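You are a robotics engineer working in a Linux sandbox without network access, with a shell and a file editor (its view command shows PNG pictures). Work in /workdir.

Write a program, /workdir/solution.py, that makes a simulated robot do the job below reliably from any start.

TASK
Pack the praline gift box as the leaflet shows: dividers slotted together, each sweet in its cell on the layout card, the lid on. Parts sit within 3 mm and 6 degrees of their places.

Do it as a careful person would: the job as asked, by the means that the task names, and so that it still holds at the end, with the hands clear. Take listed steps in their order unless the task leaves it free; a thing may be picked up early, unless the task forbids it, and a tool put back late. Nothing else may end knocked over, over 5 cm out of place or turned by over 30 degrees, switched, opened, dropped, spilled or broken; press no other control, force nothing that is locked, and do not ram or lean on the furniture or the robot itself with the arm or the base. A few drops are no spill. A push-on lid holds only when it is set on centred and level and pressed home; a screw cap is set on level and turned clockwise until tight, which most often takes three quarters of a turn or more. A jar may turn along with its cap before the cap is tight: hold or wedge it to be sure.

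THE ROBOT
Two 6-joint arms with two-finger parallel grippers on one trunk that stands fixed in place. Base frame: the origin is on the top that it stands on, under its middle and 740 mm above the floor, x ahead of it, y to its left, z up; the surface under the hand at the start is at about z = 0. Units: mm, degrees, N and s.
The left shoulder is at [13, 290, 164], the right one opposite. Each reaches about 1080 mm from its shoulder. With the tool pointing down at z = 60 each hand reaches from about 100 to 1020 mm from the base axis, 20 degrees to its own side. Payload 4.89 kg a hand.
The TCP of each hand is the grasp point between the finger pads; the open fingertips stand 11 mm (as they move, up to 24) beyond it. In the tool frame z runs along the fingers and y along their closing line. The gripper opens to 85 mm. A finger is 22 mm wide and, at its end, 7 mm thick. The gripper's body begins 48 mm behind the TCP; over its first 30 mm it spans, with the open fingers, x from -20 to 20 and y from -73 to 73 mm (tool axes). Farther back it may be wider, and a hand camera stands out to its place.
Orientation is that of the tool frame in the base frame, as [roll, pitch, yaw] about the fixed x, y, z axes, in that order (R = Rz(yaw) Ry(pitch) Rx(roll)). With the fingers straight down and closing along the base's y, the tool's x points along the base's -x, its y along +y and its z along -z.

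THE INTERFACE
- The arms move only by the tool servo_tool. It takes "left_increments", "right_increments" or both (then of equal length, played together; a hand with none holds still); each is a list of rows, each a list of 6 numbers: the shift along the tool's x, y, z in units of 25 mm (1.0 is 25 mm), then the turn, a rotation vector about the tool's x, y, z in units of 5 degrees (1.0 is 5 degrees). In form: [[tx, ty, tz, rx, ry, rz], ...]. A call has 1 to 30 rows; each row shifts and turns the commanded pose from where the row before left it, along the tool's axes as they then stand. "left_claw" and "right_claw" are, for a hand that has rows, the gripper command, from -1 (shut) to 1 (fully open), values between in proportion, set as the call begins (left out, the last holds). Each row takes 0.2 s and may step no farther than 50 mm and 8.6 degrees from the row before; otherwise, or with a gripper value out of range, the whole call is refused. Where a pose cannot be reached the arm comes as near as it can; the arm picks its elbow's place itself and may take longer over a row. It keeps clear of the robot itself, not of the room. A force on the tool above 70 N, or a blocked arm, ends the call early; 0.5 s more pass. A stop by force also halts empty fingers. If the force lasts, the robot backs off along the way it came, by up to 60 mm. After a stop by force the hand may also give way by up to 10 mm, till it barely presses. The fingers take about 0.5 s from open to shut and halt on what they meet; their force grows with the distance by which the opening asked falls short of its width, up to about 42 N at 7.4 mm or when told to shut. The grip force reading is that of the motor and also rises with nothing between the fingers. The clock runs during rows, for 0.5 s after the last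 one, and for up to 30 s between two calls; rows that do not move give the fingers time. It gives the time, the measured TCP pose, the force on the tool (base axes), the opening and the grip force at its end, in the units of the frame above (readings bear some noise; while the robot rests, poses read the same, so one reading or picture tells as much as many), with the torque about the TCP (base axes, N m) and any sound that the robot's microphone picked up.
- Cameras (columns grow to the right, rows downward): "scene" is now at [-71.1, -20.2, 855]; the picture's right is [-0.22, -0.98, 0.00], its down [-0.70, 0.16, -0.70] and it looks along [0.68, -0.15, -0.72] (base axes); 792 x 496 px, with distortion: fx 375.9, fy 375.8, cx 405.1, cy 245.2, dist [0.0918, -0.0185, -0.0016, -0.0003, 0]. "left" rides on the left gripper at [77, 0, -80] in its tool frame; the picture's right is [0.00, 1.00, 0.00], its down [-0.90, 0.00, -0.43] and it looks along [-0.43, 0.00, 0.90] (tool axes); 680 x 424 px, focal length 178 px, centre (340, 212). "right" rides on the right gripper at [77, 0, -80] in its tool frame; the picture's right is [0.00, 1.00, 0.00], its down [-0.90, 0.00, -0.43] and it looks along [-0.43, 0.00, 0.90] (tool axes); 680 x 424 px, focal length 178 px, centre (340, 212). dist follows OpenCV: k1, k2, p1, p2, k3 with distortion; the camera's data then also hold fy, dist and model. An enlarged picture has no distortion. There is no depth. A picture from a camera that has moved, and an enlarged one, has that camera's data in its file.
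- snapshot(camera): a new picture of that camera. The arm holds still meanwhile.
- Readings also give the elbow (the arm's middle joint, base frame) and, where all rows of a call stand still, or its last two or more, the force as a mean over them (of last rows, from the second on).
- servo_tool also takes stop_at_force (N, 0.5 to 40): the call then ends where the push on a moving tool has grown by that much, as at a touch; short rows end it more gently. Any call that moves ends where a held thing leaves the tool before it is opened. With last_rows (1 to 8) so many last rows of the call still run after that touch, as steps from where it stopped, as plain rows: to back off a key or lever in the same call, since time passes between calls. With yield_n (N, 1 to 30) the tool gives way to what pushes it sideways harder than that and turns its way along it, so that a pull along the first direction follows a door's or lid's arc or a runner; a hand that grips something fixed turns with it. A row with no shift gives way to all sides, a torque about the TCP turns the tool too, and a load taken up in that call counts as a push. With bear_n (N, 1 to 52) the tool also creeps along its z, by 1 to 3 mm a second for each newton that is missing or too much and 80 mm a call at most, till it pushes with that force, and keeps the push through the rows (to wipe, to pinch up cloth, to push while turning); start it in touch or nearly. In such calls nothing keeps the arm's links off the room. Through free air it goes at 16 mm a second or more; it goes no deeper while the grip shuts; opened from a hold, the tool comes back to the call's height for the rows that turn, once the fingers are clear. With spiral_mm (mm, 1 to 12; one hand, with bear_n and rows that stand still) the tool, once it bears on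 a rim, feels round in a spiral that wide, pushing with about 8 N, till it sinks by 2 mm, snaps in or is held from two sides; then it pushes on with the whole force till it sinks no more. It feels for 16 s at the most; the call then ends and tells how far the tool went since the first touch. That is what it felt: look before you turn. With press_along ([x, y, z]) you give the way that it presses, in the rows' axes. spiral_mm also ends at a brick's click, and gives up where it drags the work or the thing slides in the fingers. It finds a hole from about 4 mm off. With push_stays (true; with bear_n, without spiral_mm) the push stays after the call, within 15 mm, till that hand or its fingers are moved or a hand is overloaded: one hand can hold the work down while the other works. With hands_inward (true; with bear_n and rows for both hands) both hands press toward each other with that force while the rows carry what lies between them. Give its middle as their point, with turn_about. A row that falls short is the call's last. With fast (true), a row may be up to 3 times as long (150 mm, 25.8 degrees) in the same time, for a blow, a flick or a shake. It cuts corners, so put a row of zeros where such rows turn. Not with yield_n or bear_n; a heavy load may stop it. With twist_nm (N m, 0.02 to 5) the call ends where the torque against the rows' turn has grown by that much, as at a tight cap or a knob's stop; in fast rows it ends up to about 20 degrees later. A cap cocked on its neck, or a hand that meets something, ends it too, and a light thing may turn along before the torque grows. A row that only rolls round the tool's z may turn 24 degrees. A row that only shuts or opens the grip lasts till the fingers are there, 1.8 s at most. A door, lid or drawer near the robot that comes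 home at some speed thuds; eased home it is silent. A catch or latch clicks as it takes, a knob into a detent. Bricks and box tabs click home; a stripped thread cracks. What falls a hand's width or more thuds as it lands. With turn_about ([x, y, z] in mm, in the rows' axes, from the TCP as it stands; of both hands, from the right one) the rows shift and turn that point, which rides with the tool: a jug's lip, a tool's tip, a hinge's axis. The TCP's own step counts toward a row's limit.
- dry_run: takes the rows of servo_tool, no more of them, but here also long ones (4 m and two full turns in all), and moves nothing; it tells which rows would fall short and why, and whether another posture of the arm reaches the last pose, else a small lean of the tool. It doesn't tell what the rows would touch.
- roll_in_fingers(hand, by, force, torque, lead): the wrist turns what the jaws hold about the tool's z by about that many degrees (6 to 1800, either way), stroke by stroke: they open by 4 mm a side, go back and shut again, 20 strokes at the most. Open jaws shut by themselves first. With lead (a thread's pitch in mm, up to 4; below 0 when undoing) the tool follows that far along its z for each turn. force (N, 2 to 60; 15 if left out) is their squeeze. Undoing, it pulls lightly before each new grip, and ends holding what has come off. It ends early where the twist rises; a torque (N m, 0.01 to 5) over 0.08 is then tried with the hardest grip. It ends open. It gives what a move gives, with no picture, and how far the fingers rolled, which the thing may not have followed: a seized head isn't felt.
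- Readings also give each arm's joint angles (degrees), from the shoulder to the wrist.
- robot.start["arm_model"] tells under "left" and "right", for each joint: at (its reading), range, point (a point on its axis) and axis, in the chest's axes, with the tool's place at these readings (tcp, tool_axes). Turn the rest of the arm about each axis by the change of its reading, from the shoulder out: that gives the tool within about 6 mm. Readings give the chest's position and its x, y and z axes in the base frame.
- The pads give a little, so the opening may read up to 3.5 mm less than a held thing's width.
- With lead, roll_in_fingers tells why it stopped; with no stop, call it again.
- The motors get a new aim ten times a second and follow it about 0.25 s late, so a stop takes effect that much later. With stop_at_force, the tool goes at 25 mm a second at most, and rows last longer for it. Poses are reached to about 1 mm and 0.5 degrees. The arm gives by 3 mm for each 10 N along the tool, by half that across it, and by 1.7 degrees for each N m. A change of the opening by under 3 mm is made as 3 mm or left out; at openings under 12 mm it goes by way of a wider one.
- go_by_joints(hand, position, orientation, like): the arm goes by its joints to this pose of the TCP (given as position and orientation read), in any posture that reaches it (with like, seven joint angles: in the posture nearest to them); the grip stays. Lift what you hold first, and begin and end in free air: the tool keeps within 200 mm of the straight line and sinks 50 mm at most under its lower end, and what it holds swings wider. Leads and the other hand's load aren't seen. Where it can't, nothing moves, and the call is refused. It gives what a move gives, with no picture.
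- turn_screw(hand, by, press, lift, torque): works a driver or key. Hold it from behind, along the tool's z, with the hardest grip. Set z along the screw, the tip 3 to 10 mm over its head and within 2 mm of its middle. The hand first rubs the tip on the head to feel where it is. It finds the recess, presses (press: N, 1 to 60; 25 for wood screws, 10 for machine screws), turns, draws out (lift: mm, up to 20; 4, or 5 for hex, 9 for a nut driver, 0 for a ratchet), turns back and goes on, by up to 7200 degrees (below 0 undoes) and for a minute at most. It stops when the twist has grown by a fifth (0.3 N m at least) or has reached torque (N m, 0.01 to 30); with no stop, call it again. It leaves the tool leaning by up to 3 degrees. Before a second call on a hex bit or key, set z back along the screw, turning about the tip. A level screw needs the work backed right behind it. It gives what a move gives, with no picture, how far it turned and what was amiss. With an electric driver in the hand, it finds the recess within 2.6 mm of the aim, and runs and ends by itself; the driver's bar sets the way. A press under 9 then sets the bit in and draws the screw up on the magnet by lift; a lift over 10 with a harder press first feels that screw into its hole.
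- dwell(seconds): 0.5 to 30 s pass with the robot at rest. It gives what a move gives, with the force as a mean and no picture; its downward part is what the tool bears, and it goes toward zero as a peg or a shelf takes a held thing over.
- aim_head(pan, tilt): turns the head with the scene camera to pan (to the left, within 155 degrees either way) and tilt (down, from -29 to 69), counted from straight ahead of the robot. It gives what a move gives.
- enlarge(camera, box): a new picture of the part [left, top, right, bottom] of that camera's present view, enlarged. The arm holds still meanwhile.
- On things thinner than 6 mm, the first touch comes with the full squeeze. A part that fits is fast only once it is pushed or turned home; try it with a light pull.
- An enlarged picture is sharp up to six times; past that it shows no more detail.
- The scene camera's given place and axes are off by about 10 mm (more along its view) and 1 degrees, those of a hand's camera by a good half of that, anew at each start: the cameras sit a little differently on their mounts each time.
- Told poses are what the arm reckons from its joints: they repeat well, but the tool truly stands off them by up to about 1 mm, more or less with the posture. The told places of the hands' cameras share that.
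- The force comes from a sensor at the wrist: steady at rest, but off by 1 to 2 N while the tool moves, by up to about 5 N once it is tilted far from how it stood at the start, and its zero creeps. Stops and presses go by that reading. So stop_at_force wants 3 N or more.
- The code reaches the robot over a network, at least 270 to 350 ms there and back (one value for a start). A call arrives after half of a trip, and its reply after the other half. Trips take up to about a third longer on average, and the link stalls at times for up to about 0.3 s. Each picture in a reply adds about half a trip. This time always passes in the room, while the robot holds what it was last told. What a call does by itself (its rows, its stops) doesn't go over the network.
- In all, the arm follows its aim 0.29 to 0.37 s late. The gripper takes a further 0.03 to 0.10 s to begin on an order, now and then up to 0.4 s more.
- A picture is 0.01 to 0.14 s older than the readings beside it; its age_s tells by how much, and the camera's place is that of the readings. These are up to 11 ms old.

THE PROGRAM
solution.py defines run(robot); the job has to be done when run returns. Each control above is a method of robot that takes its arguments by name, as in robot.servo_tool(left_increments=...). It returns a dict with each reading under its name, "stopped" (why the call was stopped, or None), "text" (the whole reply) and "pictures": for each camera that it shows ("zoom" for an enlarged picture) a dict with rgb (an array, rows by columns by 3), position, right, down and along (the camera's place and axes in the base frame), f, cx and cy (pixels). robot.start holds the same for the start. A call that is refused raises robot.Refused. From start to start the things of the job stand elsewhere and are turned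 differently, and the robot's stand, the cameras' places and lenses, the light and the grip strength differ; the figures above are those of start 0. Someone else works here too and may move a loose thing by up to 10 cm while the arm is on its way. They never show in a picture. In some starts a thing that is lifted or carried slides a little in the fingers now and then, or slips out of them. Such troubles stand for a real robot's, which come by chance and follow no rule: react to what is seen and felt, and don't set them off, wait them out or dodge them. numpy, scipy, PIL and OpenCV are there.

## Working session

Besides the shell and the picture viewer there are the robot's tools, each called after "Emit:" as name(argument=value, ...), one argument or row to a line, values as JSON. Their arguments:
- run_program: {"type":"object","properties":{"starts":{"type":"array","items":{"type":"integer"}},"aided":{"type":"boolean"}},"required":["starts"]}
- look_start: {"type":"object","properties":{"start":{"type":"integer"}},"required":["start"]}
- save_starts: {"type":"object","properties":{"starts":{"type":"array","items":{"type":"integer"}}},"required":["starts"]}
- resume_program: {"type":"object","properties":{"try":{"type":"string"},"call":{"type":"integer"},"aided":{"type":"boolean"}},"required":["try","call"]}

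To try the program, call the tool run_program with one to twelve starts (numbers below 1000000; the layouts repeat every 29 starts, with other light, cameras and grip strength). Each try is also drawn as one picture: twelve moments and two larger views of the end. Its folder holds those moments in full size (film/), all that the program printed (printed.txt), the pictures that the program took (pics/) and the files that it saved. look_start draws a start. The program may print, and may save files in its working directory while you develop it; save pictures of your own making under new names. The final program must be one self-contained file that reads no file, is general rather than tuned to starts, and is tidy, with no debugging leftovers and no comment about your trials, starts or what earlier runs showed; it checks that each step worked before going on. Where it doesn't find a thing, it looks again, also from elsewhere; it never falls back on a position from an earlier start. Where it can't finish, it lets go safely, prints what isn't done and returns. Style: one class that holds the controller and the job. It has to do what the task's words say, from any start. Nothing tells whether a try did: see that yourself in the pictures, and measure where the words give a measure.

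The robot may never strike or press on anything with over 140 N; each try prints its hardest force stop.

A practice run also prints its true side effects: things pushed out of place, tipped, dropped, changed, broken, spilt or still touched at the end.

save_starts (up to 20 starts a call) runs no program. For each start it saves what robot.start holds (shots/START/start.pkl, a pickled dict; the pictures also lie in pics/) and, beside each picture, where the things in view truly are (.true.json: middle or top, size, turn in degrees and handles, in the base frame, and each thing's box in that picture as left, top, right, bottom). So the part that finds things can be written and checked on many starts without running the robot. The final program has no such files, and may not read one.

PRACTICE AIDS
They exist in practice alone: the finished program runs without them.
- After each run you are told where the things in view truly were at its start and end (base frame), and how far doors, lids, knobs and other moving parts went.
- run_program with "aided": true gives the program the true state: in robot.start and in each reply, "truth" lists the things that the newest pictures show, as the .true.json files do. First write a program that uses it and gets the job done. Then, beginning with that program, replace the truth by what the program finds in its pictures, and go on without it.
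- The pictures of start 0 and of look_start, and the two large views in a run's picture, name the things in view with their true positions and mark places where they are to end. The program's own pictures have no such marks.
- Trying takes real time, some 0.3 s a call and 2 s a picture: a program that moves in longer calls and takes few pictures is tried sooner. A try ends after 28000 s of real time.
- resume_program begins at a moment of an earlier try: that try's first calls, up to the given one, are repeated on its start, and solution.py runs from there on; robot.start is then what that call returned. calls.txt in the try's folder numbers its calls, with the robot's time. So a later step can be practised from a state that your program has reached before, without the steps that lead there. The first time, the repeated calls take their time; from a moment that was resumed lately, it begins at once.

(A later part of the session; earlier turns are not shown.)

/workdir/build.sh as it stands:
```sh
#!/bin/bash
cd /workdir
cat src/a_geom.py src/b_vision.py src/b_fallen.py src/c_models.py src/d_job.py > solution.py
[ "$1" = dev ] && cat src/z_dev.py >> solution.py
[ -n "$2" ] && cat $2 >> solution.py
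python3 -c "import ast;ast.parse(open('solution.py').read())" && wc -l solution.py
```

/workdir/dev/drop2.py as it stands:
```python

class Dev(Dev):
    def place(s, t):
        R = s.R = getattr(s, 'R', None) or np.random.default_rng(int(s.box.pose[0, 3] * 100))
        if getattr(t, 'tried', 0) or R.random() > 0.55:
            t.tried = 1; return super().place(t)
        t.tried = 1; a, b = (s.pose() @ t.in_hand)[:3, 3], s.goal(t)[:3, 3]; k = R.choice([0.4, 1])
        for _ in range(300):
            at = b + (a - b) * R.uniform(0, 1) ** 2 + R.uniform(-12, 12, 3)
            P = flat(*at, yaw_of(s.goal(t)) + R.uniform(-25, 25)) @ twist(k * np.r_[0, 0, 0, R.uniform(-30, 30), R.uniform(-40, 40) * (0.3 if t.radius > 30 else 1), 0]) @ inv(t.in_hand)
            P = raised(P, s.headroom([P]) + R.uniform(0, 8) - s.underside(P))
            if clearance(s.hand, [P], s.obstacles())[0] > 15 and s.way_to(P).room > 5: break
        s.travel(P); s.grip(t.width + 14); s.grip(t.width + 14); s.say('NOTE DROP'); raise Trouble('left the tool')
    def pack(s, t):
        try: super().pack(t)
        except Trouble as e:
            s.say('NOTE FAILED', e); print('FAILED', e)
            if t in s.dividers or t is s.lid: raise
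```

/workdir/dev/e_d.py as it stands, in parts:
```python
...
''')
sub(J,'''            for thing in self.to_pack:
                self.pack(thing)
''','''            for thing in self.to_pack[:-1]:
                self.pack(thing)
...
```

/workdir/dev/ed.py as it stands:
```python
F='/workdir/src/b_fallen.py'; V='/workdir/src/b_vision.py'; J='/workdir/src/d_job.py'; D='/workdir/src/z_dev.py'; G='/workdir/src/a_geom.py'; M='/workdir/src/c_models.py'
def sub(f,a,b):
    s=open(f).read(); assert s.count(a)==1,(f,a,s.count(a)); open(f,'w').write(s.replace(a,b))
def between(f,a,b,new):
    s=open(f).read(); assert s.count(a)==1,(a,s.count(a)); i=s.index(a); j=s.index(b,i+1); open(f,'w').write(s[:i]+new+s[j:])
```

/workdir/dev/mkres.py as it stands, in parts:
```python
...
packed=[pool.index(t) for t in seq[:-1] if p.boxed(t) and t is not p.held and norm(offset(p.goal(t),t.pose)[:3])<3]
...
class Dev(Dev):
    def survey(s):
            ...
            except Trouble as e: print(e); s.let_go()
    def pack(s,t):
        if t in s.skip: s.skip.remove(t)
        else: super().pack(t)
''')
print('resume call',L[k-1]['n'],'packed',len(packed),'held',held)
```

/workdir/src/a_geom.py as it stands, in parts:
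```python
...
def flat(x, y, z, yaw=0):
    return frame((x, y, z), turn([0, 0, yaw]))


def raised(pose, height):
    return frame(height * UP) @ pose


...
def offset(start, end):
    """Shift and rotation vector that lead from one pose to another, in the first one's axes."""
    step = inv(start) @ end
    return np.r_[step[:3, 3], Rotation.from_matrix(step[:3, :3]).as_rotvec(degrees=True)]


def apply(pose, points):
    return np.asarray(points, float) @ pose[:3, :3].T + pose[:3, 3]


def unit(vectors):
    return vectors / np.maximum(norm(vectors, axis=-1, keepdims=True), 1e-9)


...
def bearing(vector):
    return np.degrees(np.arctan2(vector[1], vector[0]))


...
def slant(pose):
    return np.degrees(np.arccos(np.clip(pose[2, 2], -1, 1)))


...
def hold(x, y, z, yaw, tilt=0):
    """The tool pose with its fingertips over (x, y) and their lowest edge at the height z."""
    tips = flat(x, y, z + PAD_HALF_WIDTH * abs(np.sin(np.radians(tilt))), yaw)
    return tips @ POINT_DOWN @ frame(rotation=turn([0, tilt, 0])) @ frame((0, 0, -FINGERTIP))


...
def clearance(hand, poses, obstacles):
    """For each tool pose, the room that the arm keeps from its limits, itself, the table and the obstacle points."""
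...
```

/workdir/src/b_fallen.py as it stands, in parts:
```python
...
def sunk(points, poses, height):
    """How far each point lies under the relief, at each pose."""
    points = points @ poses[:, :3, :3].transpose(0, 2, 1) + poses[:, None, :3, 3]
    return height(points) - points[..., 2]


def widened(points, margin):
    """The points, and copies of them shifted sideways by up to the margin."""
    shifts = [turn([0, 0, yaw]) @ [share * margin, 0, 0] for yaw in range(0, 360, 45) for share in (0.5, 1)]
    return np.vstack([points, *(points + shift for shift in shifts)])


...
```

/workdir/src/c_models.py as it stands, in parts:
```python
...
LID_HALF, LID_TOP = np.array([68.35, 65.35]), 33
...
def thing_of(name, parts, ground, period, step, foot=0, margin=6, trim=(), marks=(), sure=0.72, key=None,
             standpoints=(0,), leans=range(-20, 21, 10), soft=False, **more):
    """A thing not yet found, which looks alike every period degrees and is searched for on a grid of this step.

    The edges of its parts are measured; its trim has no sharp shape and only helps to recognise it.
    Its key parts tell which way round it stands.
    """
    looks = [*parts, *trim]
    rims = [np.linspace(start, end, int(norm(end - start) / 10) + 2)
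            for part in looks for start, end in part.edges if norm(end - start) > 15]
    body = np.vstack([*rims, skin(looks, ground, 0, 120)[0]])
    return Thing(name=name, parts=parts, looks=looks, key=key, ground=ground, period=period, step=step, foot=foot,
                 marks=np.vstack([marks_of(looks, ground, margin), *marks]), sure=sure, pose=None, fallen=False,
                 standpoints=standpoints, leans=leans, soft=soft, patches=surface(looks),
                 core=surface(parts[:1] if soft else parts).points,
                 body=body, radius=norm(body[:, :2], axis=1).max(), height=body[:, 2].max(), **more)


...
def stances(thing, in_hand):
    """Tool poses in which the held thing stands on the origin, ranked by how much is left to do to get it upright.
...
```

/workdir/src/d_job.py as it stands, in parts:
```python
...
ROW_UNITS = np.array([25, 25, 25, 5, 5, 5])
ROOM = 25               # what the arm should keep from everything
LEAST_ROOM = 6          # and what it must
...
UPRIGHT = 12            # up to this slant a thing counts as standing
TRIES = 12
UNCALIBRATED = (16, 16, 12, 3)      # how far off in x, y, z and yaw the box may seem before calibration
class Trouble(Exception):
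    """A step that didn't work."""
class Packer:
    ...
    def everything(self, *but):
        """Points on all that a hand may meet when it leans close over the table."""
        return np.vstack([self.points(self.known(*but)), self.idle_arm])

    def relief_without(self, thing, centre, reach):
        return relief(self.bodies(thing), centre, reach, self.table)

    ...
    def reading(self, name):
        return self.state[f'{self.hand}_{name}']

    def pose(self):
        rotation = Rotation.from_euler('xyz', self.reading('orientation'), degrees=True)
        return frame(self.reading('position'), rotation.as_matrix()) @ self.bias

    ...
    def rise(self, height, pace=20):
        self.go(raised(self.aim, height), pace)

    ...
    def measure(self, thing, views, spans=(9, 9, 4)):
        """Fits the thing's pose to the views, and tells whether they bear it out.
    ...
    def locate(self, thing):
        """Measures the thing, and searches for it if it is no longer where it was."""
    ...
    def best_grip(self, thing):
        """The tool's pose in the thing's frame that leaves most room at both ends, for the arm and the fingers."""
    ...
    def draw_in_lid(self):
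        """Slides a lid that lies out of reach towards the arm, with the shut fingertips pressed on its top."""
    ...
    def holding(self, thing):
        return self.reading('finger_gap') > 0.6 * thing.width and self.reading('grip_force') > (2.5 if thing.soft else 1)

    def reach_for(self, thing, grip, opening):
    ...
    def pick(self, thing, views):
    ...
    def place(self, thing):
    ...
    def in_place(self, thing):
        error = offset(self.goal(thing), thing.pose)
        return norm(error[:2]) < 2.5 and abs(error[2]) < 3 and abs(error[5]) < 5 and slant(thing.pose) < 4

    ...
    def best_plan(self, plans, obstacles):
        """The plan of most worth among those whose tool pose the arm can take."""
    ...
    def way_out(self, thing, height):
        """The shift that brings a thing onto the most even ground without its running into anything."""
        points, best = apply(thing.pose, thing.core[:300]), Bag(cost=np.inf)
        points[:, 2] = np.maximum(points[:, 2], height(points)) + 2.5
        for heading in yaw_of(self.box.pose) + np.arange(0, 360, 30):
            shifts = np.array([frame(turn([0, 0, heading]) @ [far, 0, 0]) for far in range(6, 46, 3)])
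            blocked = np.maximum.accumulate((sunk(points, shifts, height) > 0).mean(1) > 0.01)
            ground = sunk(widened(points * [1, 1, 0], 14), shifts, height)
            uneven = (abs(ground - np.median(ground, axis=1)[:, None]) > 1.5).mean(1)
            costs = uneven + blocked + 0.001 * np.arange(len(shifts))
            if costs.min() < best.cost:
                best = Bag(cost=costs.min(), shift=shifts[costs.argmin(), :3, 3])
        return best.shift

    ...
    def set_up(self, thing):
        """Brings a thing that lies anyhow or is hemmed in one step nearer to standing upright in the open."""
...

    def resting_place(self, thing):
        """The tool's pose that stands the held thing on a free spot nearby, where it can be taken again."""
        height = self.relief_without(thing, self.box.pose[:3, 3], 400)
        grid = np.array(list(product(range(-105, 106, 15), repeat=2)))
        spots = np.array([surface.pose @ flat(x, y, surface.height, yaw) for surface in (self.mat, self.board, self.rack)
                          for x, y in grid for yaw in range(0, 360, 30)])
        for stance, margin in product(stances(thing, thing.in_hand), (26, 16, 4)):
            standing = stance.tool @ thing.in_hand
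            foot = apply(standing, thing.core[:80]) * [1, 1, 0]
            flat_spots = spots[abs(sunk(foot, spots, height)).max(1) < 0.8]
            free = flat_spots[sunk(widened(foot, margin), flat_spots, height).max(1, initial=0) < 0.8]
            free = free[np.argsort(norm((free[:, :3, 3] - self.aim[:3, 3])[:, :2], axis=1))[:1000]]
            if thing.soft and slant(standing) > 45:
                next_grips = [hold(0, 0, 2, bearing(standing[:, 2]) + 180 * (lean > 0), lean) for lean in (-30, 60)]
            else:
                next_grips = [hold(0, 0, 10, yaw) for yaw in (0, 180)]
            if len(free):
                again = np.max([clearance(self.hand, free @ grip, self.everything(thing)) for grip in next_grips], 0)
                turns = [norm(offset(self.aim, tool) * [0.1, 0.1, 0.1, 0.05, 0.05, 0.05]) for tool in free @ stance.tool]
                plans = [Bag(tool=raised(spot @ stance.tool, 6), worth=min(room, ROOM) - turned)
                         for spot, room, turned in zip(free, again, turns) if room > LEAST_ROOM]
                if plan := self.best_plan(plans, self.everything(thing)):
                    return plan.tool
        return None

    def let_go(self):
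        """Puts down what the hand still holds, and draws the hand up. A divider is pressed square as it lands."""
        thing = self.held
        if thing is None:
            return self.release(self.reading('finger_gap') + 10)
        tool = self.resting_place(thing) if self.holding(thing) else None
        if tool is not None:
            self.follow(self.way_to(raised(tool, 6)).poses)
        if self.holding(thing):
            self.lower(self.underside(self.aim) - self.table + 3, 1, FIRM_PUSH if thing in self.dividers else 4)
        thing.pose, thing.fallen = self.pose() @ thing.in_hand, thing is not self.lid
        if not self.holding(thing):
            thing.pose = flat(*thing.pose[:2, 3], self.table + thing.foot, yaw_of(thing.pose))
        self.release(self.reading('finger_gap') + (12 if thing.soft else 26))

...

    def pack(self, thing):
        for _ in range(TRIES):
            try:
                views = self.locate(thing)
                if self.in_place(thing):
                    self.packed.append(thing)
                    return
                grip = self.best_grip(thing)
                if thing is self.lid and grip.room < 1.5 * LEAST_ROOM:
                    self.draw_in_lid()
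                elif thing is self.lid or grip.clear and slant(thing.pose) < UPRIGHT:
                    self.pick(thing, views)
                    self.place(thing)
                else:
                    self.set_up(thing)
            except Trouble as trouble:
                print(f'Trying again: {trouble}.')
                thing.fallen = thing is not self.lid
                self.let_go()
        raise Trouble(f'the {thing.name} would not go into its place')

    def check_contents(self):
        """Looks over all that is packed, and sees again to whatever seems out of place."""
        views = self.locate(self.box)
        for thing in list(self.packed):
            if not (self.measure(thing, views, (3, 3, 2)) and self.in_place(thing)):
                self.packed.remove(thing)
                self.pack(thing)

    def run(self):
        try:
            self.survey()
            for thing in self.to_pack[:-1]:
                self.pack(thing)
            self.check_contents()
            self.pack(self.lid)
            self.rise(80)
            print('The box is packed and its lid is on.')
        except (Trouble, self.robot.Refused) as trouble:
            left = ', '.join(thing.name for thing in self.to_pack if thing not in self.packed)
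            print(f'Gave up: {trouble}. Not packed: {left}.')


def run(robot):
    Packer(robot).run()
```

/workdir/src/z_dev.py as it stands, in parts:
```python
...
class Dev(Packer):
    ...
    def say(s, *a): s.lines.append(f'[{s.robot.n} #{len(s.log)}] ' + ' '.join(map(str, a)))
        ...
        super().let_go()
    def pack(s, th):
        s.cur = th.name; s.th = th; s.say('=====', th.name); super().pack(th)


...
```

View /workdir/dev/a.png

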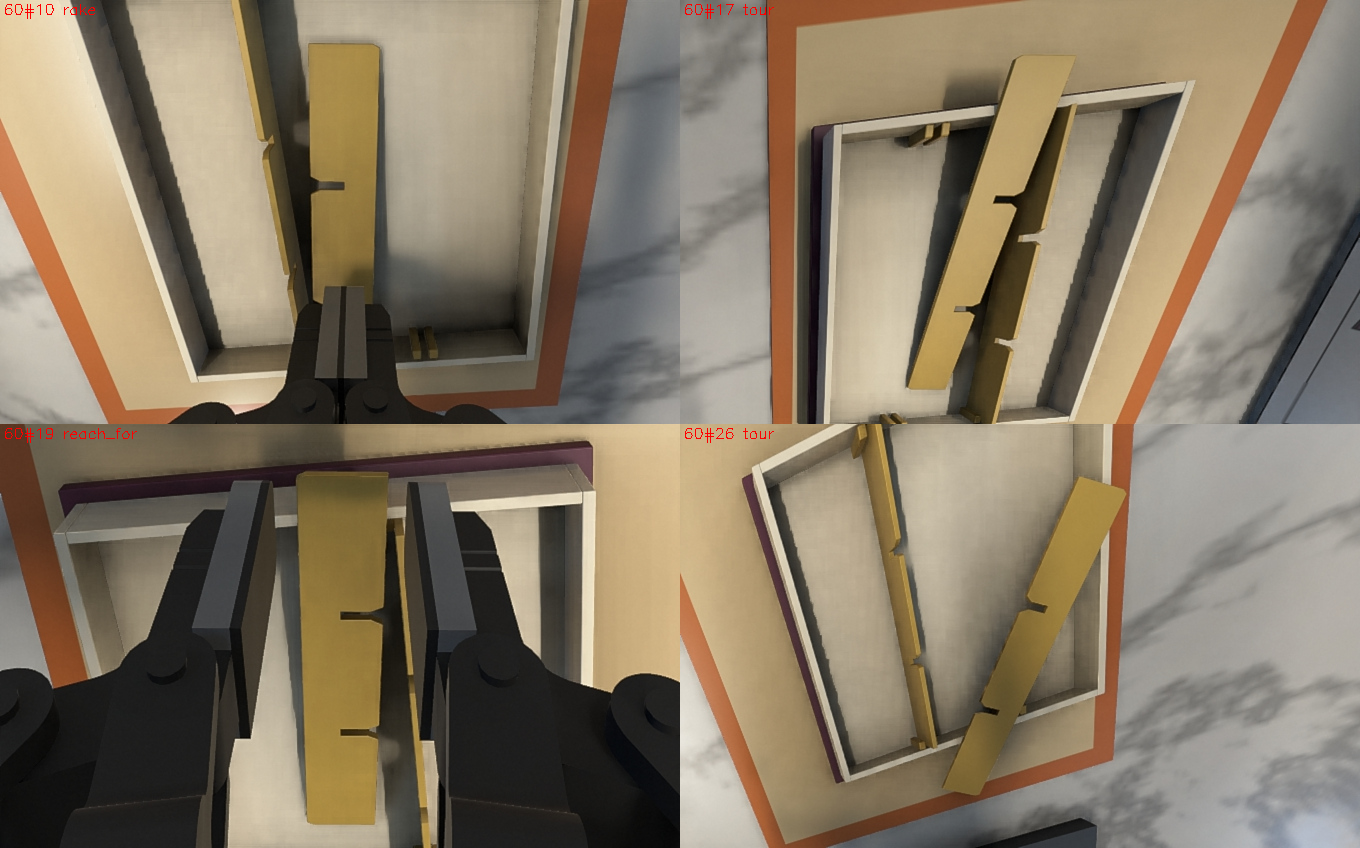

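```bash
cd /workdir/dev; cat > e1.py <<'EOF'
from ed import *
sub(J,"""            costs = uneven + blocked + 0.001 * np.arange(len(shifts))
""","""            lengthwise = abs(unit(shifts[0, :3, 3]) @ thing.pose[:3, 0]) * (thing.radius > 20)
            costs = uneven + blocked + 0.1 * (lengthwise + self.random.random()) + 0.001 * np.arange(len(shifts))
""")
sub(J,"""        return self.reading('finger_gap') > 0.6 * thing.width and self.reading('grip_force') > (2.5 if thing.soft else 1)
""","""        firm = self.reading('grip_force') > (2.5 if thing.soft else 0.5)
        return firm and self.reading('finger_gap') > 0.6 * thing.width
""")
between(J,"    def pack(self, thing):","    def check_contents",'''    def advance(self, thing, views):
        """Takes the next step that brings a thing to its place."""
        grip = self.best_grip(thing)
        if thing is not self.lid and not (grip.clear and slant(thing.pose) < UPRIGHT):
            self.set_up(thing)
        elif thing is self.lid and grip.room < 1.5 * LEAST_ROOM:
            self.draw_in_lid()
        elif thing is self.lid and norm(offset(self.box.pose, thing.pose)[:2]) < LID_HALF.sum():
            self.pick(thing, views)         # a lid that sits askew may have shifted what is under it
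            self.let_go()
        else:
            if thing is self.lid:
                self.check_contents()
            self.pick(thing, views)
            self.place(thing)

    def pack(self, thing):
        for _ in range(TRIES):
            try:
                views = self.locate(thing)
                if self.in_place(thing):
                    self.packed.append(thing)
                    return
                self.advance(thing, views)
            except Trouble as trouble:
                print(f'Trying again: {trouble}.')
                thing.fallen = thing is not self.lid
                self.let_go()
        raise Trouble(f'the {thing.name} would not go into its place')

''')
sub(J,"""            for thing in self.to_pack[:-1]:
                self.pack(thing)
            self.check_contents()
            self.pack(self.lid)
""","""            for thing in self.to_pack:
                self.pack(thing)
""")
between(J,"    def resting_place(self","    def let_go",'''    def free_spots(self, thing, standing, margin):
        """Poses on the mat, the board and the rack that leave this margin round the standing thing, nearest first."""
        height = self.relief_without(thing, self.box.pose[:3, 3], 400)
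        foot, grid = apply(standing, thing.core[:80]) * [1, 1, 0], range(-105, 106, 15)
        spots = np.array([base.pose @ flat(x, y, base.height, yaw) for base in (self.mat, self.board, self.rack)
                          for x, y, yaw in product(grid, grid, range(0, 360, 30))])
        spots = spots[abs(sunk(foot, spots, height)).max(1) < 0.8]
        spots = spots[sunk(widened(foot, margin), spots, height).max(1, initial=0) < 0.8]
        return spots[np.argsort(norm((spots - self.aim)[:, :2, 3], axis=1))[:1000]]

    def resting_place(self, thing):
        """The tool's pose that stands the held thing on a free spot nearby, where it can be taken again."""
        obstacles = self.everything(thing)
        for stance, margin in product(stances(thing, thing.in_hand), (26, 16, 4)):
            standing = stance.tool @ thing.in_hand
            spots = self.free_spots(thing, standing, margin)
            if thing.soft and slant(standing) > 45:
                next_grips = [hold(0, 0, 2, bearing(standing[:, 2]) + 180 * (lean > 0), lean) for lean in (-30, 60)]
            else:
                next_grips = [hold(0, 0, thing.grips[0][1], yaw) for yaw in (0, 180)]
            if len(spots):
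                rooms = np.max([clearance(self.hand, spots @ grip, obstacles) for grip in next_grips], axis=0)
                plans = [Bag(tool=raised(tool, 6), worth=min(room, ROOM) - norm(offset(self.aim, tool) / ROW_UNITS))
                         for tool, room in zip(spots @ stance.tool, rooms) if room > LEAST_ROOM]
                if plan := self.best_plan(plans, obstacles):
                    return plan.tool
        return None

''')
sub(J,"worth=min(room, ROOM) - norm(offset(self.aim, tool) / ROW_UNITS))","worth=min(room, ROOM) - norm(offset(self.aim, tool)) / 12)")
EOF
python3 e1.py; cd ..; ./build.sh dev; awk 'length>120' src/[abcd]_*.py; cat dev/y6.py | head -40
```

```text
1911 solution.py
from off import *
REACH={'leaflet':560,'layout card':560,'mat':560,'rack':560,'lid':560}
R={}
for d in sorted(glob.glob('/workdir/runs/047*')+glob.glob('/workdir/runs/037_start[357][246]')):
    run=d.split('/')[-1]; L=load(run); k0=[i for i,l in enumerate(L) if l['tag']=='inspect'][0]; F,_,_=restore(run,k0+1,L)
    cal=max(i for i,l in enumerate(L[:k0]) if l['tag']=='calibrate'); finds=[i for i,l in enumerate(L[:k0]) if l['tag']=='find' and i>cal]
    rc=[i for i,l in enumerate(L) if l['tag']=='read_card'][-1]
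    plan=[(finds[0],[F.leaflet,F.card,F.mat,F.rack,F.lid],560),([i for i in finds if i>rc][0],[*F.pralines,F.bar],150),([i for i in finds if any(n=='marzipan bar' for n,_ in L[i]['poses'])][0],F.dividers[::-1],90)]
    for i,things,reach in plan:
        v=lv(L[i]); keep={id(t):t.pose for t in things}
        for t in things:
            if t not in(F.leaflet,F.card,F.mat): t.pose=None
        for t in things:
            P=keep[id(t)]; c=F.box.pose[:3,3] if reach>200 else F.rack.pose[:3,3] if reach<100 else P[:3,3]
            f=F.candidates(v,t,c,reach,8); twins=[keep[id(o)] for o in things if o.name==t.name]
            ok=lambda g: min(norm(g.pose[:2,3]-Q[:2,3]) for Q in twins)<4*t.step
            a=max([g.likeness for g in f if ok(g)]+[0]); b=max([g.likeness for g in f if min(norm(g.pose[:2,3]-Q[:2,3]) for Q in twins)>8*t.step]+[0])
            sp=[j for j in range(i+1,k0) if L[j]['tag']=='spot' and norm(project(lv(L[j]),apply(P,t.body).mean(0))-lv(L[j]).size/2)<40]
            z=F.candidates(lv(L[sp[0]]),t,P[:3,3],4*t.step,3)[0].likeness if sp else np.nan
            R.setdefault(t.name,[]).append((a,b,z)); t.pose=P
    F.card.pose=F.card.pose; v=lv(L[rc]); discs=apply(F.card.pose@SHEET,DISCS); seen=sample(cv2.blur(v.shades,(15,15)),project(v,discs)[None])[0]; pr=shades(list(LAYOUT.values()))
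    C=norm((seen-seen.mean(0))[:,None]-(pr-pr.mean(0)),axis=2); R.setdefault('cardcost',[]).append((np.diag(C).max(),(C+C.T-np.diag(C)-np.diag(C)[:,None]+9*np.eye(6)).min(),0))
for n,r in R.items():
    r=np.array(r); print(f'{n:18s} true min {np.sort(r[:,0])[:2]} med {np.median(r[:,0]):.2f} | false max {r[:,1].max():.2f} med {np.median(r[:,1]):.2f} | margin {np.sort(r[:,0]-r[:,1])[:2]} | zoom {np.sort(r[:,2])[:2]} med {np.nanmedian(r[:,2]):.2f}')
```

```bash
cd /workdir/dev; cat > e1.py <<'EOF'
from ed import *
between(J,"    def advance(self, thing, views):","def run(robot):",'''    def left_to_pack(self):
        return [thing for thing in self.to_pack if thing not in self.packed]

    def confirm(self, thing):
        """Measures the thing, and counts it as packed if it is in its place."""
        views = self.locate(thing)
        if self.in_place(thing):
            self.packed.append(thing)
        return views

    def ready_for_lid(self):
        """Looks over all that is packed, and more closely at whatever seems out of place."""
        views = self.locate(self.box)
        for thing in list(self.packed):
            if not (self.measure(thing, views, (3, 3, 2)) and self.in_place(thing)):
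                self.packed.remove(thing)
                self.confirm(thing)
        return self.left_to_pack() == [self.lid]

    def advance(self, thing):
        """Takes the next step that brings a thing to its place."""
        views = self.confirm(thing)
        if thing in self.packed:
            return
        grip = self.best_grip(thing)
        if thing is not self.lid and not (grip.clear and slant(thing.pose) < UPRIGHT):
            self.set_up(thing)
        elif thing is self.lid and grip.room < 1.5 * LEAST_ROOM:
            self.draw_in_lid()
        elif thing is self.lid and norm(offset(self.box.pose, thing.pose)[:2]) < LID_HALF.sum():
            self.pick(thing, views)         # it sits askew, and may have shifted what is under it
            self.let_go()
        elif thing is not self.lid or self.ready_for_lid():
            self.pick(thing, views)
            self.place(thing)

    def work_on(self, thing):
        thing.tries += 1
        if thing.tries > TRIES:
            raise Trouble(f'the {thing.name} would not go into its place')
        try:
            self.advance(thing)
        except Trouble as trouble:
            print(f'Trying again: {trouble}.')
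            thing.fallen = thing is not self.lid
            self.let_go()

    def run(self):
        try:
            self.survey()
            while self.left_to_pack():
                self.work_on(self.left_to_pack()[0])
            self.rise(80)
            print('The box is packed and its lid is on.')
        except (Trouble, self.robot.Refused) as trouble:
            print(f'Gave up: {trouble}. Not packed: {", ".join(thing.name for thing in self.left_to_pack())}.')


''')
sub(J,"TRIES = 12","TRIES = 16")
sub(M,"sure=sure, pose=None, fallen=False,\n                 standpoints","sure=sure, pose=None, fallen=False,\n                 tries=0, standpoints")
sub(D,"""    def pack(s, th):
        s.cur = th.name; s.th = th; s.say('=====', th.name); super().pack(th)
""","""    def work_on(s, th):
        if getattr(s, 'th', None) is not th: s.cur = th.name; s.th = th; s.say('=====', th.name)
        super().work_on(th)
""")
sub('/workdir/dev/drop2.py',"""    def pack(s, t):
        try: super().pack(t)
        except Trouble as e:
            s.say('NOTE FAILED', e); print('FAILED', e)
            if t in s.dividers or t is s.lid: raise
""","")
sub('/workdir/dev/mkres.py',"""    def pack(s,t):
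        if t in s.skip: s.skip.remove(t)
        else: super().pack(t)
""","")
EOF
python3 e1.py; cd ..; ./build.sh dev
```

```text
1920 solution.py
```

Emit:
run_program(
  starts=[34,72,56,107,110,111,113,115],
  aided=true,
)

```text
start 34: the program ran to its end; ended at 637 s after 358 calls; force stops 0; side effects: none; picture: runs/052_start34/film.png
truly, at the start (base frame, mm): gift box middle [357.0, 86.0, 11.0], turned -84.0 degrees; long divider middle [372.0, 315.0, 15.0], turned -90.0 degrees; short divider middle [284.0, 315.0, 15.0], turned -90.0 degrees; long divider middle [416.0, 315.0, 15.0], turned -90.0 degrees; short divider middle [328.0, 315.0, 15.0], turned -90.0 degrees; dark praline middle [418.0, -130.0, 16.0], turned -99.0 degrees; white praline middle [354.0, -82.0, 15.0], turned -76.0 degrees; raspberry praline middle [417.0, -191.0, 16.0], turned -94.0 degrees; pistachio praline middle [325.0, -188.0, 15.0], turned -87.0 degrees; foiled praline middle [419.0, -81.0, 16.0], turned -98.0 degrees; blueberry praline middle [322.0, -128.0, 15.0], turned -92.0 degrees; marzipan bar middle [277.0, -149.0, 15.0], turned -90.0 degrees; ribboned lid middle [282.0, 506.0, 26.0], turned -76.0 degrees; layout card middle [605.0, 428.0, 89.0], turned -106.0 degrees; praline leaflet middle [615.0, 17.0, 133.0], turned -90.0 degrees
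truly, at the end (base frame, mm): gift box middle [358.0, 86.0, 11.0], turned -84.0 degrees; long divider middle [334.0, 84.0, 16.0], turned -84.0 degrees; short divider middle [374.0, 67.0, 16.0], turned 6.0 degrees; long divider middle [376.0, 88.0, 16.0], turned -84.0 degrees; short divider middle [369.0, 108.0, 16.0], turned 6.0 degrees; dark praline middle [393.0, 132.0, 19.0], turned -99.0 degrees; white praline middle [397.0, 90.0, 18.0], turned -84.0 degrees; raspberry praline middle [401.0, 49.0, 19.0], turned -94.0 degrees; pistachio praline middle [350.0, 128.0, 18.0], turned -92.0 degrees; foiled praline middle [355.0, 87.0, 19.0], turned -94.0 degrees; blueberry praline middle [359.0, 45.0, 18.0], turned -81.0 degrees; marzipan bar middle [315.0, 81.0, 18.0], turned -84.0 degrees; ribboned lid middle [358.0, 87.0, 32.0], turned -84.0 degrees; praline leaflet middle [615.0, 17.0, 133.0], turned -90.0 degrees; layout card middle [605.0, 428.0, 89.0], turned -106.0 degrees
Trying again: the dark praline has moved.
The box is packed and its lid is on.
calls 358 pics 135 cpu 73 wall 632

start 72: the program ran to its end; ended at 828 s after 426 calls; force stops 0; side effects: none; picture: runs/052_start72/film.png
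truly, at the start (base frame, mm): gift box middle [735.0, 406.0, 11.0], turned 129.0 degrees; long divider middle [879.0, 221.0, 15.0], turned 135.0 degrees; short divider middle [941.0, 283.0, 15.0], turned 135.0 degrees; long divider middle [848.0, 190.0, 15.0], turned 135.0 degrees; short divider middle [910.0, 252.0, 15.0], turned 135.0 degrees; dark praline middle [537.0, 513.0, 16.0], turned 141.0 degrees; white praline middle [596.0, 507.0, 15.0], turned 131.0 degrees; raspberry praline middle [486.0, 560.0, 16.0], turned 135.0 degrees; pistachio praline middle [540.0, 593.0, 15.0], turned 132.0 degrees; foiled praline middle [574.0, 465.0, 16.0], turned 135.0 degrees; blueberry praline middle [571.0, 548.0, 15.0], turned 136.0 degrees; marzipan bar middle [628.0, 588.0, 15.0], turned 131.0 degrees; ribboned lid middle [1028.0, 50.0, 26.0], turned 125.0 degrees; praline leaflet middle [473.0, 344.0, 133.0], turned 132.0 degrees; layout card middle [824.0, 2.0, 89.0], turned 145.0 degrees
truly, at the end (base frame, mm): gift box middle [735.0, 405.0, 11.0], turned 129.0 degrees; long divider middle [754.0, 420.0, 16.0], turned 129.0 degrees; short divider middle [711.0, 412.0, 16.0], turned -141.0 degrees; long divider middle [721.0, 393.0, 16.0], turned 129.0 degrees; short divider middle [738.0, 380.0, 16.0], turned -141.0 degrees; dark praline middle [731.0, 347.0, 19.0], turned 142.0 degrees; white praline middle [704.0, 381.0, 18.0], turned 129.0 degrees; raspberry praline middle [678.0, 413.0, 19.0], turned 134.0 degrees; pistachio praline middle [764.0, 374.0, 18.0], turned 130.0 degrees; foiled praline middle [737.0, 407.0, 19.0], turned 133.0 degrees; blueberry praline middle [711.0, 439.0, 18.0], turned 133.0 degrees; marzipan bar middle [769.0, 432.0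, 18.0], turned 129.0 degrees; ribboned lid middle [735.0, 405.0, 32.0], turned 129.0 degrees; praline leaflet middle [473.0, 344.0, 133.0], turned 132.0 degrees; layout card middle [824.0, 1.0, 89.0], turned 145.0 degrees; stamp body middle [530.0, -601.0, 37.0], turned -45.0 degrees
Trying again: stopped in row 3 (left hand): the held thing left the tool; the commanded pose is now the measured one.
The box is packed and its lid is on.
calls 426 pics 159 cpu 86 wall 745

start 56: the program ran to its end; ended at 819 s after 418 calls; force stops 0; side effects: none; picture: runs/052_start56/film.png
truly, at the start (base frame, mm): gift box middle [740.0, 373.0, 11.0], turned 132.0 degrees; long divider middle [879.0, 221.0, 15.0], turned 135.0 degrees; short divider middle [941.0, 283.0, 15.0], turned 135.0 degrees; long divider middle [848.0, 190.0, 15.0], turned 135.0 degrees; short divider middle [910.0, 252.0, 15.0], turned 135.0 degrees; dark praline middle [544.0, 507.0, 16.0], turned 138.0 degrees; white praline middle [604.0, 514.0, 15.0], turned 130.0 degrees; raspberry praline middle [504.0, 557.0, 16.0], turned 139.0 degrees; pistachio praline middle [543.0, 589.0, 15.0], turned 106.0 degrees; foiled praline middle [576.0, 467.0, 16.0], turned 140.0 degrees; blueberry praline middle [577.0, 546.0, 15.0], turned 131.0 degrees; marzipan bar middle [619.0, 610.0, 15.0], turned 132.0 degrees; ribboned lid middle [1007.0, 52.0, 26.0], turned 172.0 degrees; praline leaflet middle [469.0, 347.0, 133.0], turned 137.0 degrees; layout card middle [781.0, -34.0, 89.0], turned 125.0 degrees
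truly, at the end (base frame, mm): gift box middle [711.0, 445.0, 11.0], turned 135.0 degrees; long divider middle [729.0, 462.0, 16.0], turned 135.0 degrees; short divider middle [687.0, 450.0, 16.0], turned -135.0 degrees; long divider middle [698.0, 432.0, 16.0], turned 135.0 degrees; short divider middle [716.0, 420.0, 16.0], turned -136.0 degrees; dark praline middle [713.0, 387.0, 19.0], turned 136.0 degrees; white praline middle [684.0, 417.0, 18.0], turned 135.0 degrees; raspberry praline middle [654.0, 446.0, 19.0], turned 140.0 degrees; pistachio praline middle [744.0, 417.0, 18.0], turned 109.0 degrees; foiled praline middle [713.0, 447.0, 19.0], turned 137.0 degrees; blueberry praline middle [684.0, 477.0, 18.0], turned 138.0 degrees; marzipan bar middle [742.0, 475.0, 18.0], turned 135.0 degrees; ribboned lid middle [712.0, 445.0, 32.0], turned 135.0 degrees; praline leaflet middle [469.0, 347.0, 133.0], turned 137.0 degrees; stamp body middle [530.0, -601.0, 37.0], turned -45.0 degrees; layout card middle [781.0, -34.0, 89.0], turned 125.0 degrees
Trying again: the foiled praline has moved.
Trying again: stopped in row 3 (left hand): the held thing left the tool; the commanded pose is now the measured one.
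The box is packed and its lid is on.
calls 418 pics 154 cpu 86 wall 768

start 107: the program ran to its end; ended at 814 s after 412 calls; force stops 0; side effects: none; picture: runs/052_start107/film.png
truly, at the start (base frame, mm): gift box middle [752.0, 375.0, 11.0], turned 142.0 degrees; long divider middle [879.0, 221.0, 15.0], turned 135.0 degrees; short divider middle [941.0, 283.0, 15.0], turned 135.0 degrees; long divider middle [848.0, 190.0, 15.0], turned 135.0 degrees; short divider middle [910.0, 252.0, 15.0], turned 135.0 degrees; dark praline middle [533.0, 500.0, 16.0], turned 138.0 degrees; white praline middle [628.0, 521.0, 15.0], turned 138.0 degrees; raspberry praline middle [510.0, 552.0, 16.0], turned 122.0 degrees; pistachio praline middle [542.0, 591.0, 15.0], turned 135.0 degrees; foiled praline middle [576.0, 460.0, 16.0], turned 129.0 degrees; blueberry praline middle [575.0, 531.0, 15.0], turned 127.0 degrees; marzipan bar middle [631.0, 583.0, 15.0], turned 142.0 degrees; ribboned lid middle [1074.0, 209.0, 26.0], turned 146.0 degrees; praline leaflet middle [436.0, 357.0, 133.0], turned 128.0 degrees; layout card middle [802.0, -34.0, 89.0], turned 105.0 degrees
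truly, at the end (base frame, mm): gift box middle [754.0, 376.0, 11.0], turned 142.0 degrees; long divider middle [768.0, 396.0, 16.0], turned 142.0 degrees; short divider middle [729.0, 379.0, 16.0], turned -128.0 degrees; long divider middle [742.0, 363.0, 16.0], turned 142.0 degrees; short divider middle [762.0, 353.0, 16.0], turned -128.0 degrees; dark praline middle [763.0, 320.0, 19.0], turned 133.0 degrees; white praline middle [730.0, 346.0, 18.0], turned 142.0 degrees; raspberry praline middle [697.0, 372.0, 19.0], turned 124.0 degrees; pistachio praline middle [788.0, 353.0, 18.0], turned 134.0 degrees; foiled praline middle [756.0, 379.0, 19.0], turned 129.0 degrees; blueberry praline middle [723.0, 405.0, 18.0], turned 144.0 degrees; marzipan bar middle [781.0, 410.0, 18.0], turned 141.0 degrees; ribboned lid middle [753.0, 376.0, 32.0], turned 142.0 degrees; layout card middle [802.0, -34.0, 89.0], turned 105.0 degrees; praline leaflet middle [436.0, 357.0, 133.0], turned 128.0 degrees; stamp body middle [530.0, -601.0, 37.0], turned -45.0 degrees
Trying again: stopped in row 5 (left hand): the held thing left the tool; the commanded pose is now the measured one.
The box is packed and its lid is on.
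calls 412 pics 153 cpu 86 wall 755

start 110: the program ran to its end; ended at 758 s after 407 calls; force stops 0; side effects: none; picture: runs/052_start110/film.png
truly, at the start (base frame, mm): gift box middle [757.0, -198.0, 11.0], turned 92.0 degrees; long divider middle [728.0, -415.0, 15.0], turned 90.0 degrees; short divider middle [816.0, -415.0, 15.0], turned 90.0 degrees; long divider middle [684.0, -415.0, 15.0], turned 90.0 degrees; short divider middle [772.0, -415.0, 15.0], turned 90.0 degrees; dark praline middle [680.0, 20.0, 16.0], turned 90.0 degrees; white praline middle [741.0, -15.0, 15.0], turned 94.0 degrees; raspberry praline middle [686.0, 77.0, 16.0], turned 94.0 degrees; pistachio praline middle [747.0, 96.0, 15.0], turned 87.0 degrees; foiled praline middle [683.0, -36.0, 16.0], turned 82.0 degrees; blueberry praline middle [741.0, 47.0, 15.0], turned 87.0 degrees; marzipan bar middle [797.0, 31.0, 15.0], turned 85.0 degrees; ribboned lid middle [731.0, -564.0, 26.0], turned 93.0 degrees; praline leaflet middle [525.0, -64.0, 133.0], turned 92.0 degrees; layout card middle [512.0, -459.0, 89.0], turned 124.0 degrees
truly, at the end (base frame, mm): gift box middle [758.0, -197.0, 11.0], turned 92.0 degrees; long divider middle [782.0, -197.0, 16.0], turned 92.0 degrees; short divider middle [744.0, -177.0, 16.0], turned -178.0 degrees; long divider middle [740.0, -198.0, 16.0], turned 91.0 degrees; short divider middle [745.0, -219.0, 16.0], turned -178.0 degrees; dark praline middle [720.0, -241.0, 19.0], turned 92.0 degrees; white praline middle [719.0, -198.0, 18.0], turned 92.0 degrees; raspberry praline middle [718.0, -155.0, 19.0], turned 93.0 degrees; pistachio praline middle [762.0, -239.0, 18.0], turned 87.0 degrees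; foiled praline middle [760.0, -197.0, 19.0], turned 82.0 degrees; blueberry praline middle [760.0, -156.0, 18.0], turned 89.0 degrees; marzipan bar middle [802.0, -196.0, 18.0], turned 91.0 degrees; ribboned lid middle [758.0, -197.0, 32.0], turned 92.0 degrees; praline leaflet middle [525.0, -64.0, 133.0], turned 92.0 degrees; layout card middle [512.0, -459.0, 89.0], turned 124.0 degrees
Trying again: stopped in row 6 (right hand): the held thing left the tool; the commanded pose is now the measured one.
The box is packed and its lid is on.
calls 407 pics 153 cpu 74 wall 707

start 111: the program ran to its end; ended at 2576 s after 1132 calls; force stops 0; side effects: none; picture: runs/052_start111/film.png
truly, at the start (base frame, mm): gift box middle [348.0, 95.0, 11.0], turned -88.0 degrees; long divider middle [372.0, 315.0, 15.0], turned -90.0 degrees; short divider middle [284.0, 315.0, 15.0], turned -90.0 degrees; long divider middle [416.0, 315.0, 15.0], turned -90.0 degrees; short divider middle [328.0, 315.0, 15.0], turned -90.0 degrees; dark praline middle [420.0, -130.0, 16.0], turned -88.0 degrees; white praline middle [350.0, -75.0, 15.0], turned -87.0 degrees; raspberry praline middle [417.0, -189.0, 16.0], turned -78.0 degrees; pistachio praline middle [361.0, -180.0, 15.0], turned -66.0 degrees; foiled praline middle [397.0, -65.0, 16.0], turned -84.0 degrees; blueberry praline middle [363.0, -132.0, 15.0], turned -81.0 degrees; marzipan bar middle [290.0, -142.0, 15.0], turned -86.0 degrees; ribboned lid middle [425.0, 533.0, 26.0], turned -83.0 degrees; praline leaflet middle [616.0, -42.0, 133.0], turned -93.0 degrees; layout card middle [560.0, 313.0, 89.0], turned -89.0 degrees
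truly, at the end (base frame, mm): gift box middle [349.0, 95.0, 11.0], turned -88.0 degrees; long divider middle [326.0, 94.0, 16.0], turned -88.0 degrees; short divider middle [364.0, 73.0, 16.0], turned 2.0 degrees; long divider middle [368.0, 95.0, 16.0], turned -88.0 degrees; short divider middle [363.0, 116.0, 16.0], turned 2.0 degrees; dark praline middle [387.0, 137.0, 19.0], turned -87.0 degrees; white praline middle [388.0, 97.0, 18.0], turned -88.0 degrees; raspberry praline middle [389.0, 54.0, 19.0], turned -78.0 degrees; pistachio praline middle [344.0, 136.0, 18.0], turned -68.0 degrees; foiled praline middle [346.0, 95.0, 19.0], turned -85.0 degrees; blueberry praline middle [347.0, 52.0, 18.0], turned -91.0 degrees; marzipan bar middle [290.0, -142.0, 15.0], turned -86.0 degrees; ribboned lid middle [425.0, 533.0, 26.0], turned -83.0 degrees
Trying again: could not measure the marzipan bar.
Trying again: could not find the marzipan bar again.
Trying again: could not find the marzipan bar again.
Trying again: could not find the marzipan bar again.
Trying again: could not find the marzipan bar again.
Trying again: could not find the marzipan bar again.
Trying again: could not find the marzipan bar again.
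Trying again: could not find the marzipan bar again.
Trying again: could not find the marzipan bar again.
Trying again: could not find the marzipan bar again.
Trying again: could not find the marzipan bar again.
Trying again: could not find the marzipan bar again.
Trying again: could not find the marzipan bar again.
Trying again: could not find the marzipan bar again.
Trying again: could not find the marzipan bar again.
Trying again: could not find the marzipan bar again.
Gave up: the marzipan bar would not go into its place. Not packed: marzipan bar, lid.
calls 1132 pics 488 cpu 308 wall 2064

start 113: the program ran to its end; ended at 621 s after 353 calls; force stops 0; side effects: none; picture: runs/052_start113/film.png
truly, at the start (base frame, mm): gift box middle [356.0, 102.0, 11.0], turned -90.0 degrees; long divider middle [372.0, 315.0, 15.0], turned -90.0 degrees; short divider middle [284.0, 315.0, 15.0], turned -90.0 degrees; long divider middle [416.0, 315.0, 15.0], turned -90.0 degrees; short divider middle [328.0, 315.0, 15.0], turned -90.0 degrees; dark praline middle [415.0, -128.0, 16.0], turned -87.0 degrees; white praline middle [338.0, -82.0, 15.0], turned -89.0 degrees; raspberry praline middle [407.0, -179.0, 16.0], turned -99.0 degrees; pistachio praline middle [357.0, -176.0, 15.0], turned -77.0 degrees; foiled praline middle [382.0, -79.0, 16.0], turned -82.0 degrees; blueberry praline middle [356.0, -124.0, 15.0], turned -91.0 degrees; marzipan bar middle [278.0, -125.0, 15.0], turned -90.0 degrees; ribboned lid middle [483.0, 498.0, 26.0], turned -84.0 degrees; layout card middle [648.0, 371.0, 89.0], turned -93.0 degrees; praline leaflet middle [621.0, -26.0, 133.0], turned -90.0 degrees; stamp leaflet middle [952.0, 650.0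, 133.0], turned 90.0 degrees
truly, at the end (base frame, mm): gift box middle [357.0, 101.0, 11.0], turned -90.0 degrees; long divider middle [333.0, 101.0, 16.0], turned -90.0 degrees; short divider middle [371.0, 80.0, 16.0], turned 0.0 degrees; long divider middle [375.0, 101.0, 16.0], turned -90.0 degrees; short divider middle [370.0, 122.0, 16.0], turned 0.0 degrees; dark praline middle [396.0, 144.0, 19.0], turned -87.0 degrees; white praline middle [396.0, 102.0, 18.0], turned -90.0 degrees; raspberry praline middle [395.0, 59.0, 19.0], turned -97.0 degrees; pistachio praline middle [354.0, 143.0, 18.0], turned -77.0 degrees; foiled praline middle [354.0, 101.0, 19.0], turned -81.0 degrees; blueberry praline middle [354.0, 59.0, 18.0], turned -92.0 degrees; marzipan bar middle [313.0, 102.0, 18.0], turned -90.0 degrees; ribboned lid middle [356.0, 101.0, 32.0], turned -90.0 degrees; praline leaflet middle [621.0, -26.0, 133.0], turned -90.0 degrees; layout card middle [648.0, 371.0, 89.0], turned -93.0 degrees
The box is packed and its lid is on.
calls 353 pics 139 cpu 66 wall 596

start 115: the program ran to its end; ended at 762 s after 405 calls; force stops 0; side effects: none; picture: runs/052_start115/film.png
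truly, at the start (base frame, mm): gift box middle [758.0, 382.0, 11.0], turned 135.0 degrees; long divider middle [879.0, 221.0, 15.0], turned 135.0 degrees; short divider middle [941.0, 283.0, 15.0], turned 135.0 degrees; long divider middle [848.0, 190.0, 15.0], turned 135.0 degrees; short divider middle [910.0, 252.0, 15.0], turned 135.0 degrees; dark praline middle [544.0, 502.0, 16.0], turned 132.0 degrees; white praline middle [614.0, 522.0, 15.0], turned 134.0 degrees; raspberry praline middle [499.0, 550.0, 16.0], turned 109.0 degrees; pistachio praline middle [538.0, 590.0, 15.0], turned 140.0 degrees; foiled praline middle [592.0, 480.0, 16.0], turned 128.0 degrees; blueberry praline middle [572.0, 547.0, 15.0], turned 127.0 degrees; marzipan bar middle [621.0, 574.0, 15.0], turned 129.0 degrees; ribboned lid middle [1054.0, 140.0, 26.0], turned 165.0 degrees; praline leaflet middle [455.0, 344.0, 133.0], turned 138.0 degrees; layout card middle [817.0, -2.0, 89.0], turned 159.0 degrees
truly, at the end (base frame, mm): gift box middle [758.0, 381.0, 11.0], turned 135.0 degrees; long divider middle [774.0, 398.0, 16.0], turned 135.0 degrees; short divider middle [733.0, 386.0, 16.0], turned -135.0 degrees; long divider middle [745.0, 369.0, 16.0], turned 135.0 degrees; short divider middle [763.0, 356.0, 16.0], turned -135.0 degrees; dark praline middle [760.0, 325.0, 19.0], turned 129.0 degrees; white praline middle [730.0, 355.0, 18.0], turned 135.0 degrees; raspberry praline middle [700.0, 384.0, 19.0], turned 111.0 degrees; pistachio praline middle [789.0, 354.0, 18.0], turned 141.0 degrees; foiled praline middle [759.0, 383.0, 19.0], turned 129.0 degrees; blueberry praline middle [730.0, 414.0, 18.0], turned 137.0 degrees; marzipan bar middle [788.0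, 412.0, 18.0], turned 134.0 degrees; ribboned lid middle [758.0, 382.0, 32.0], turned 135.0 degrees; layout card middle [817.0, -2.0, 89.0], turned 159.0 degrees; praline leaflet middle [455.0, 344.0, 133.0], turned 138.0 degrees; stamp body middle [530.0, -601.0, 37.0], turned -45.0 degrees
The box is packed and its lid is on.
calls 405 pics 156 cpu 79 wall 735
```

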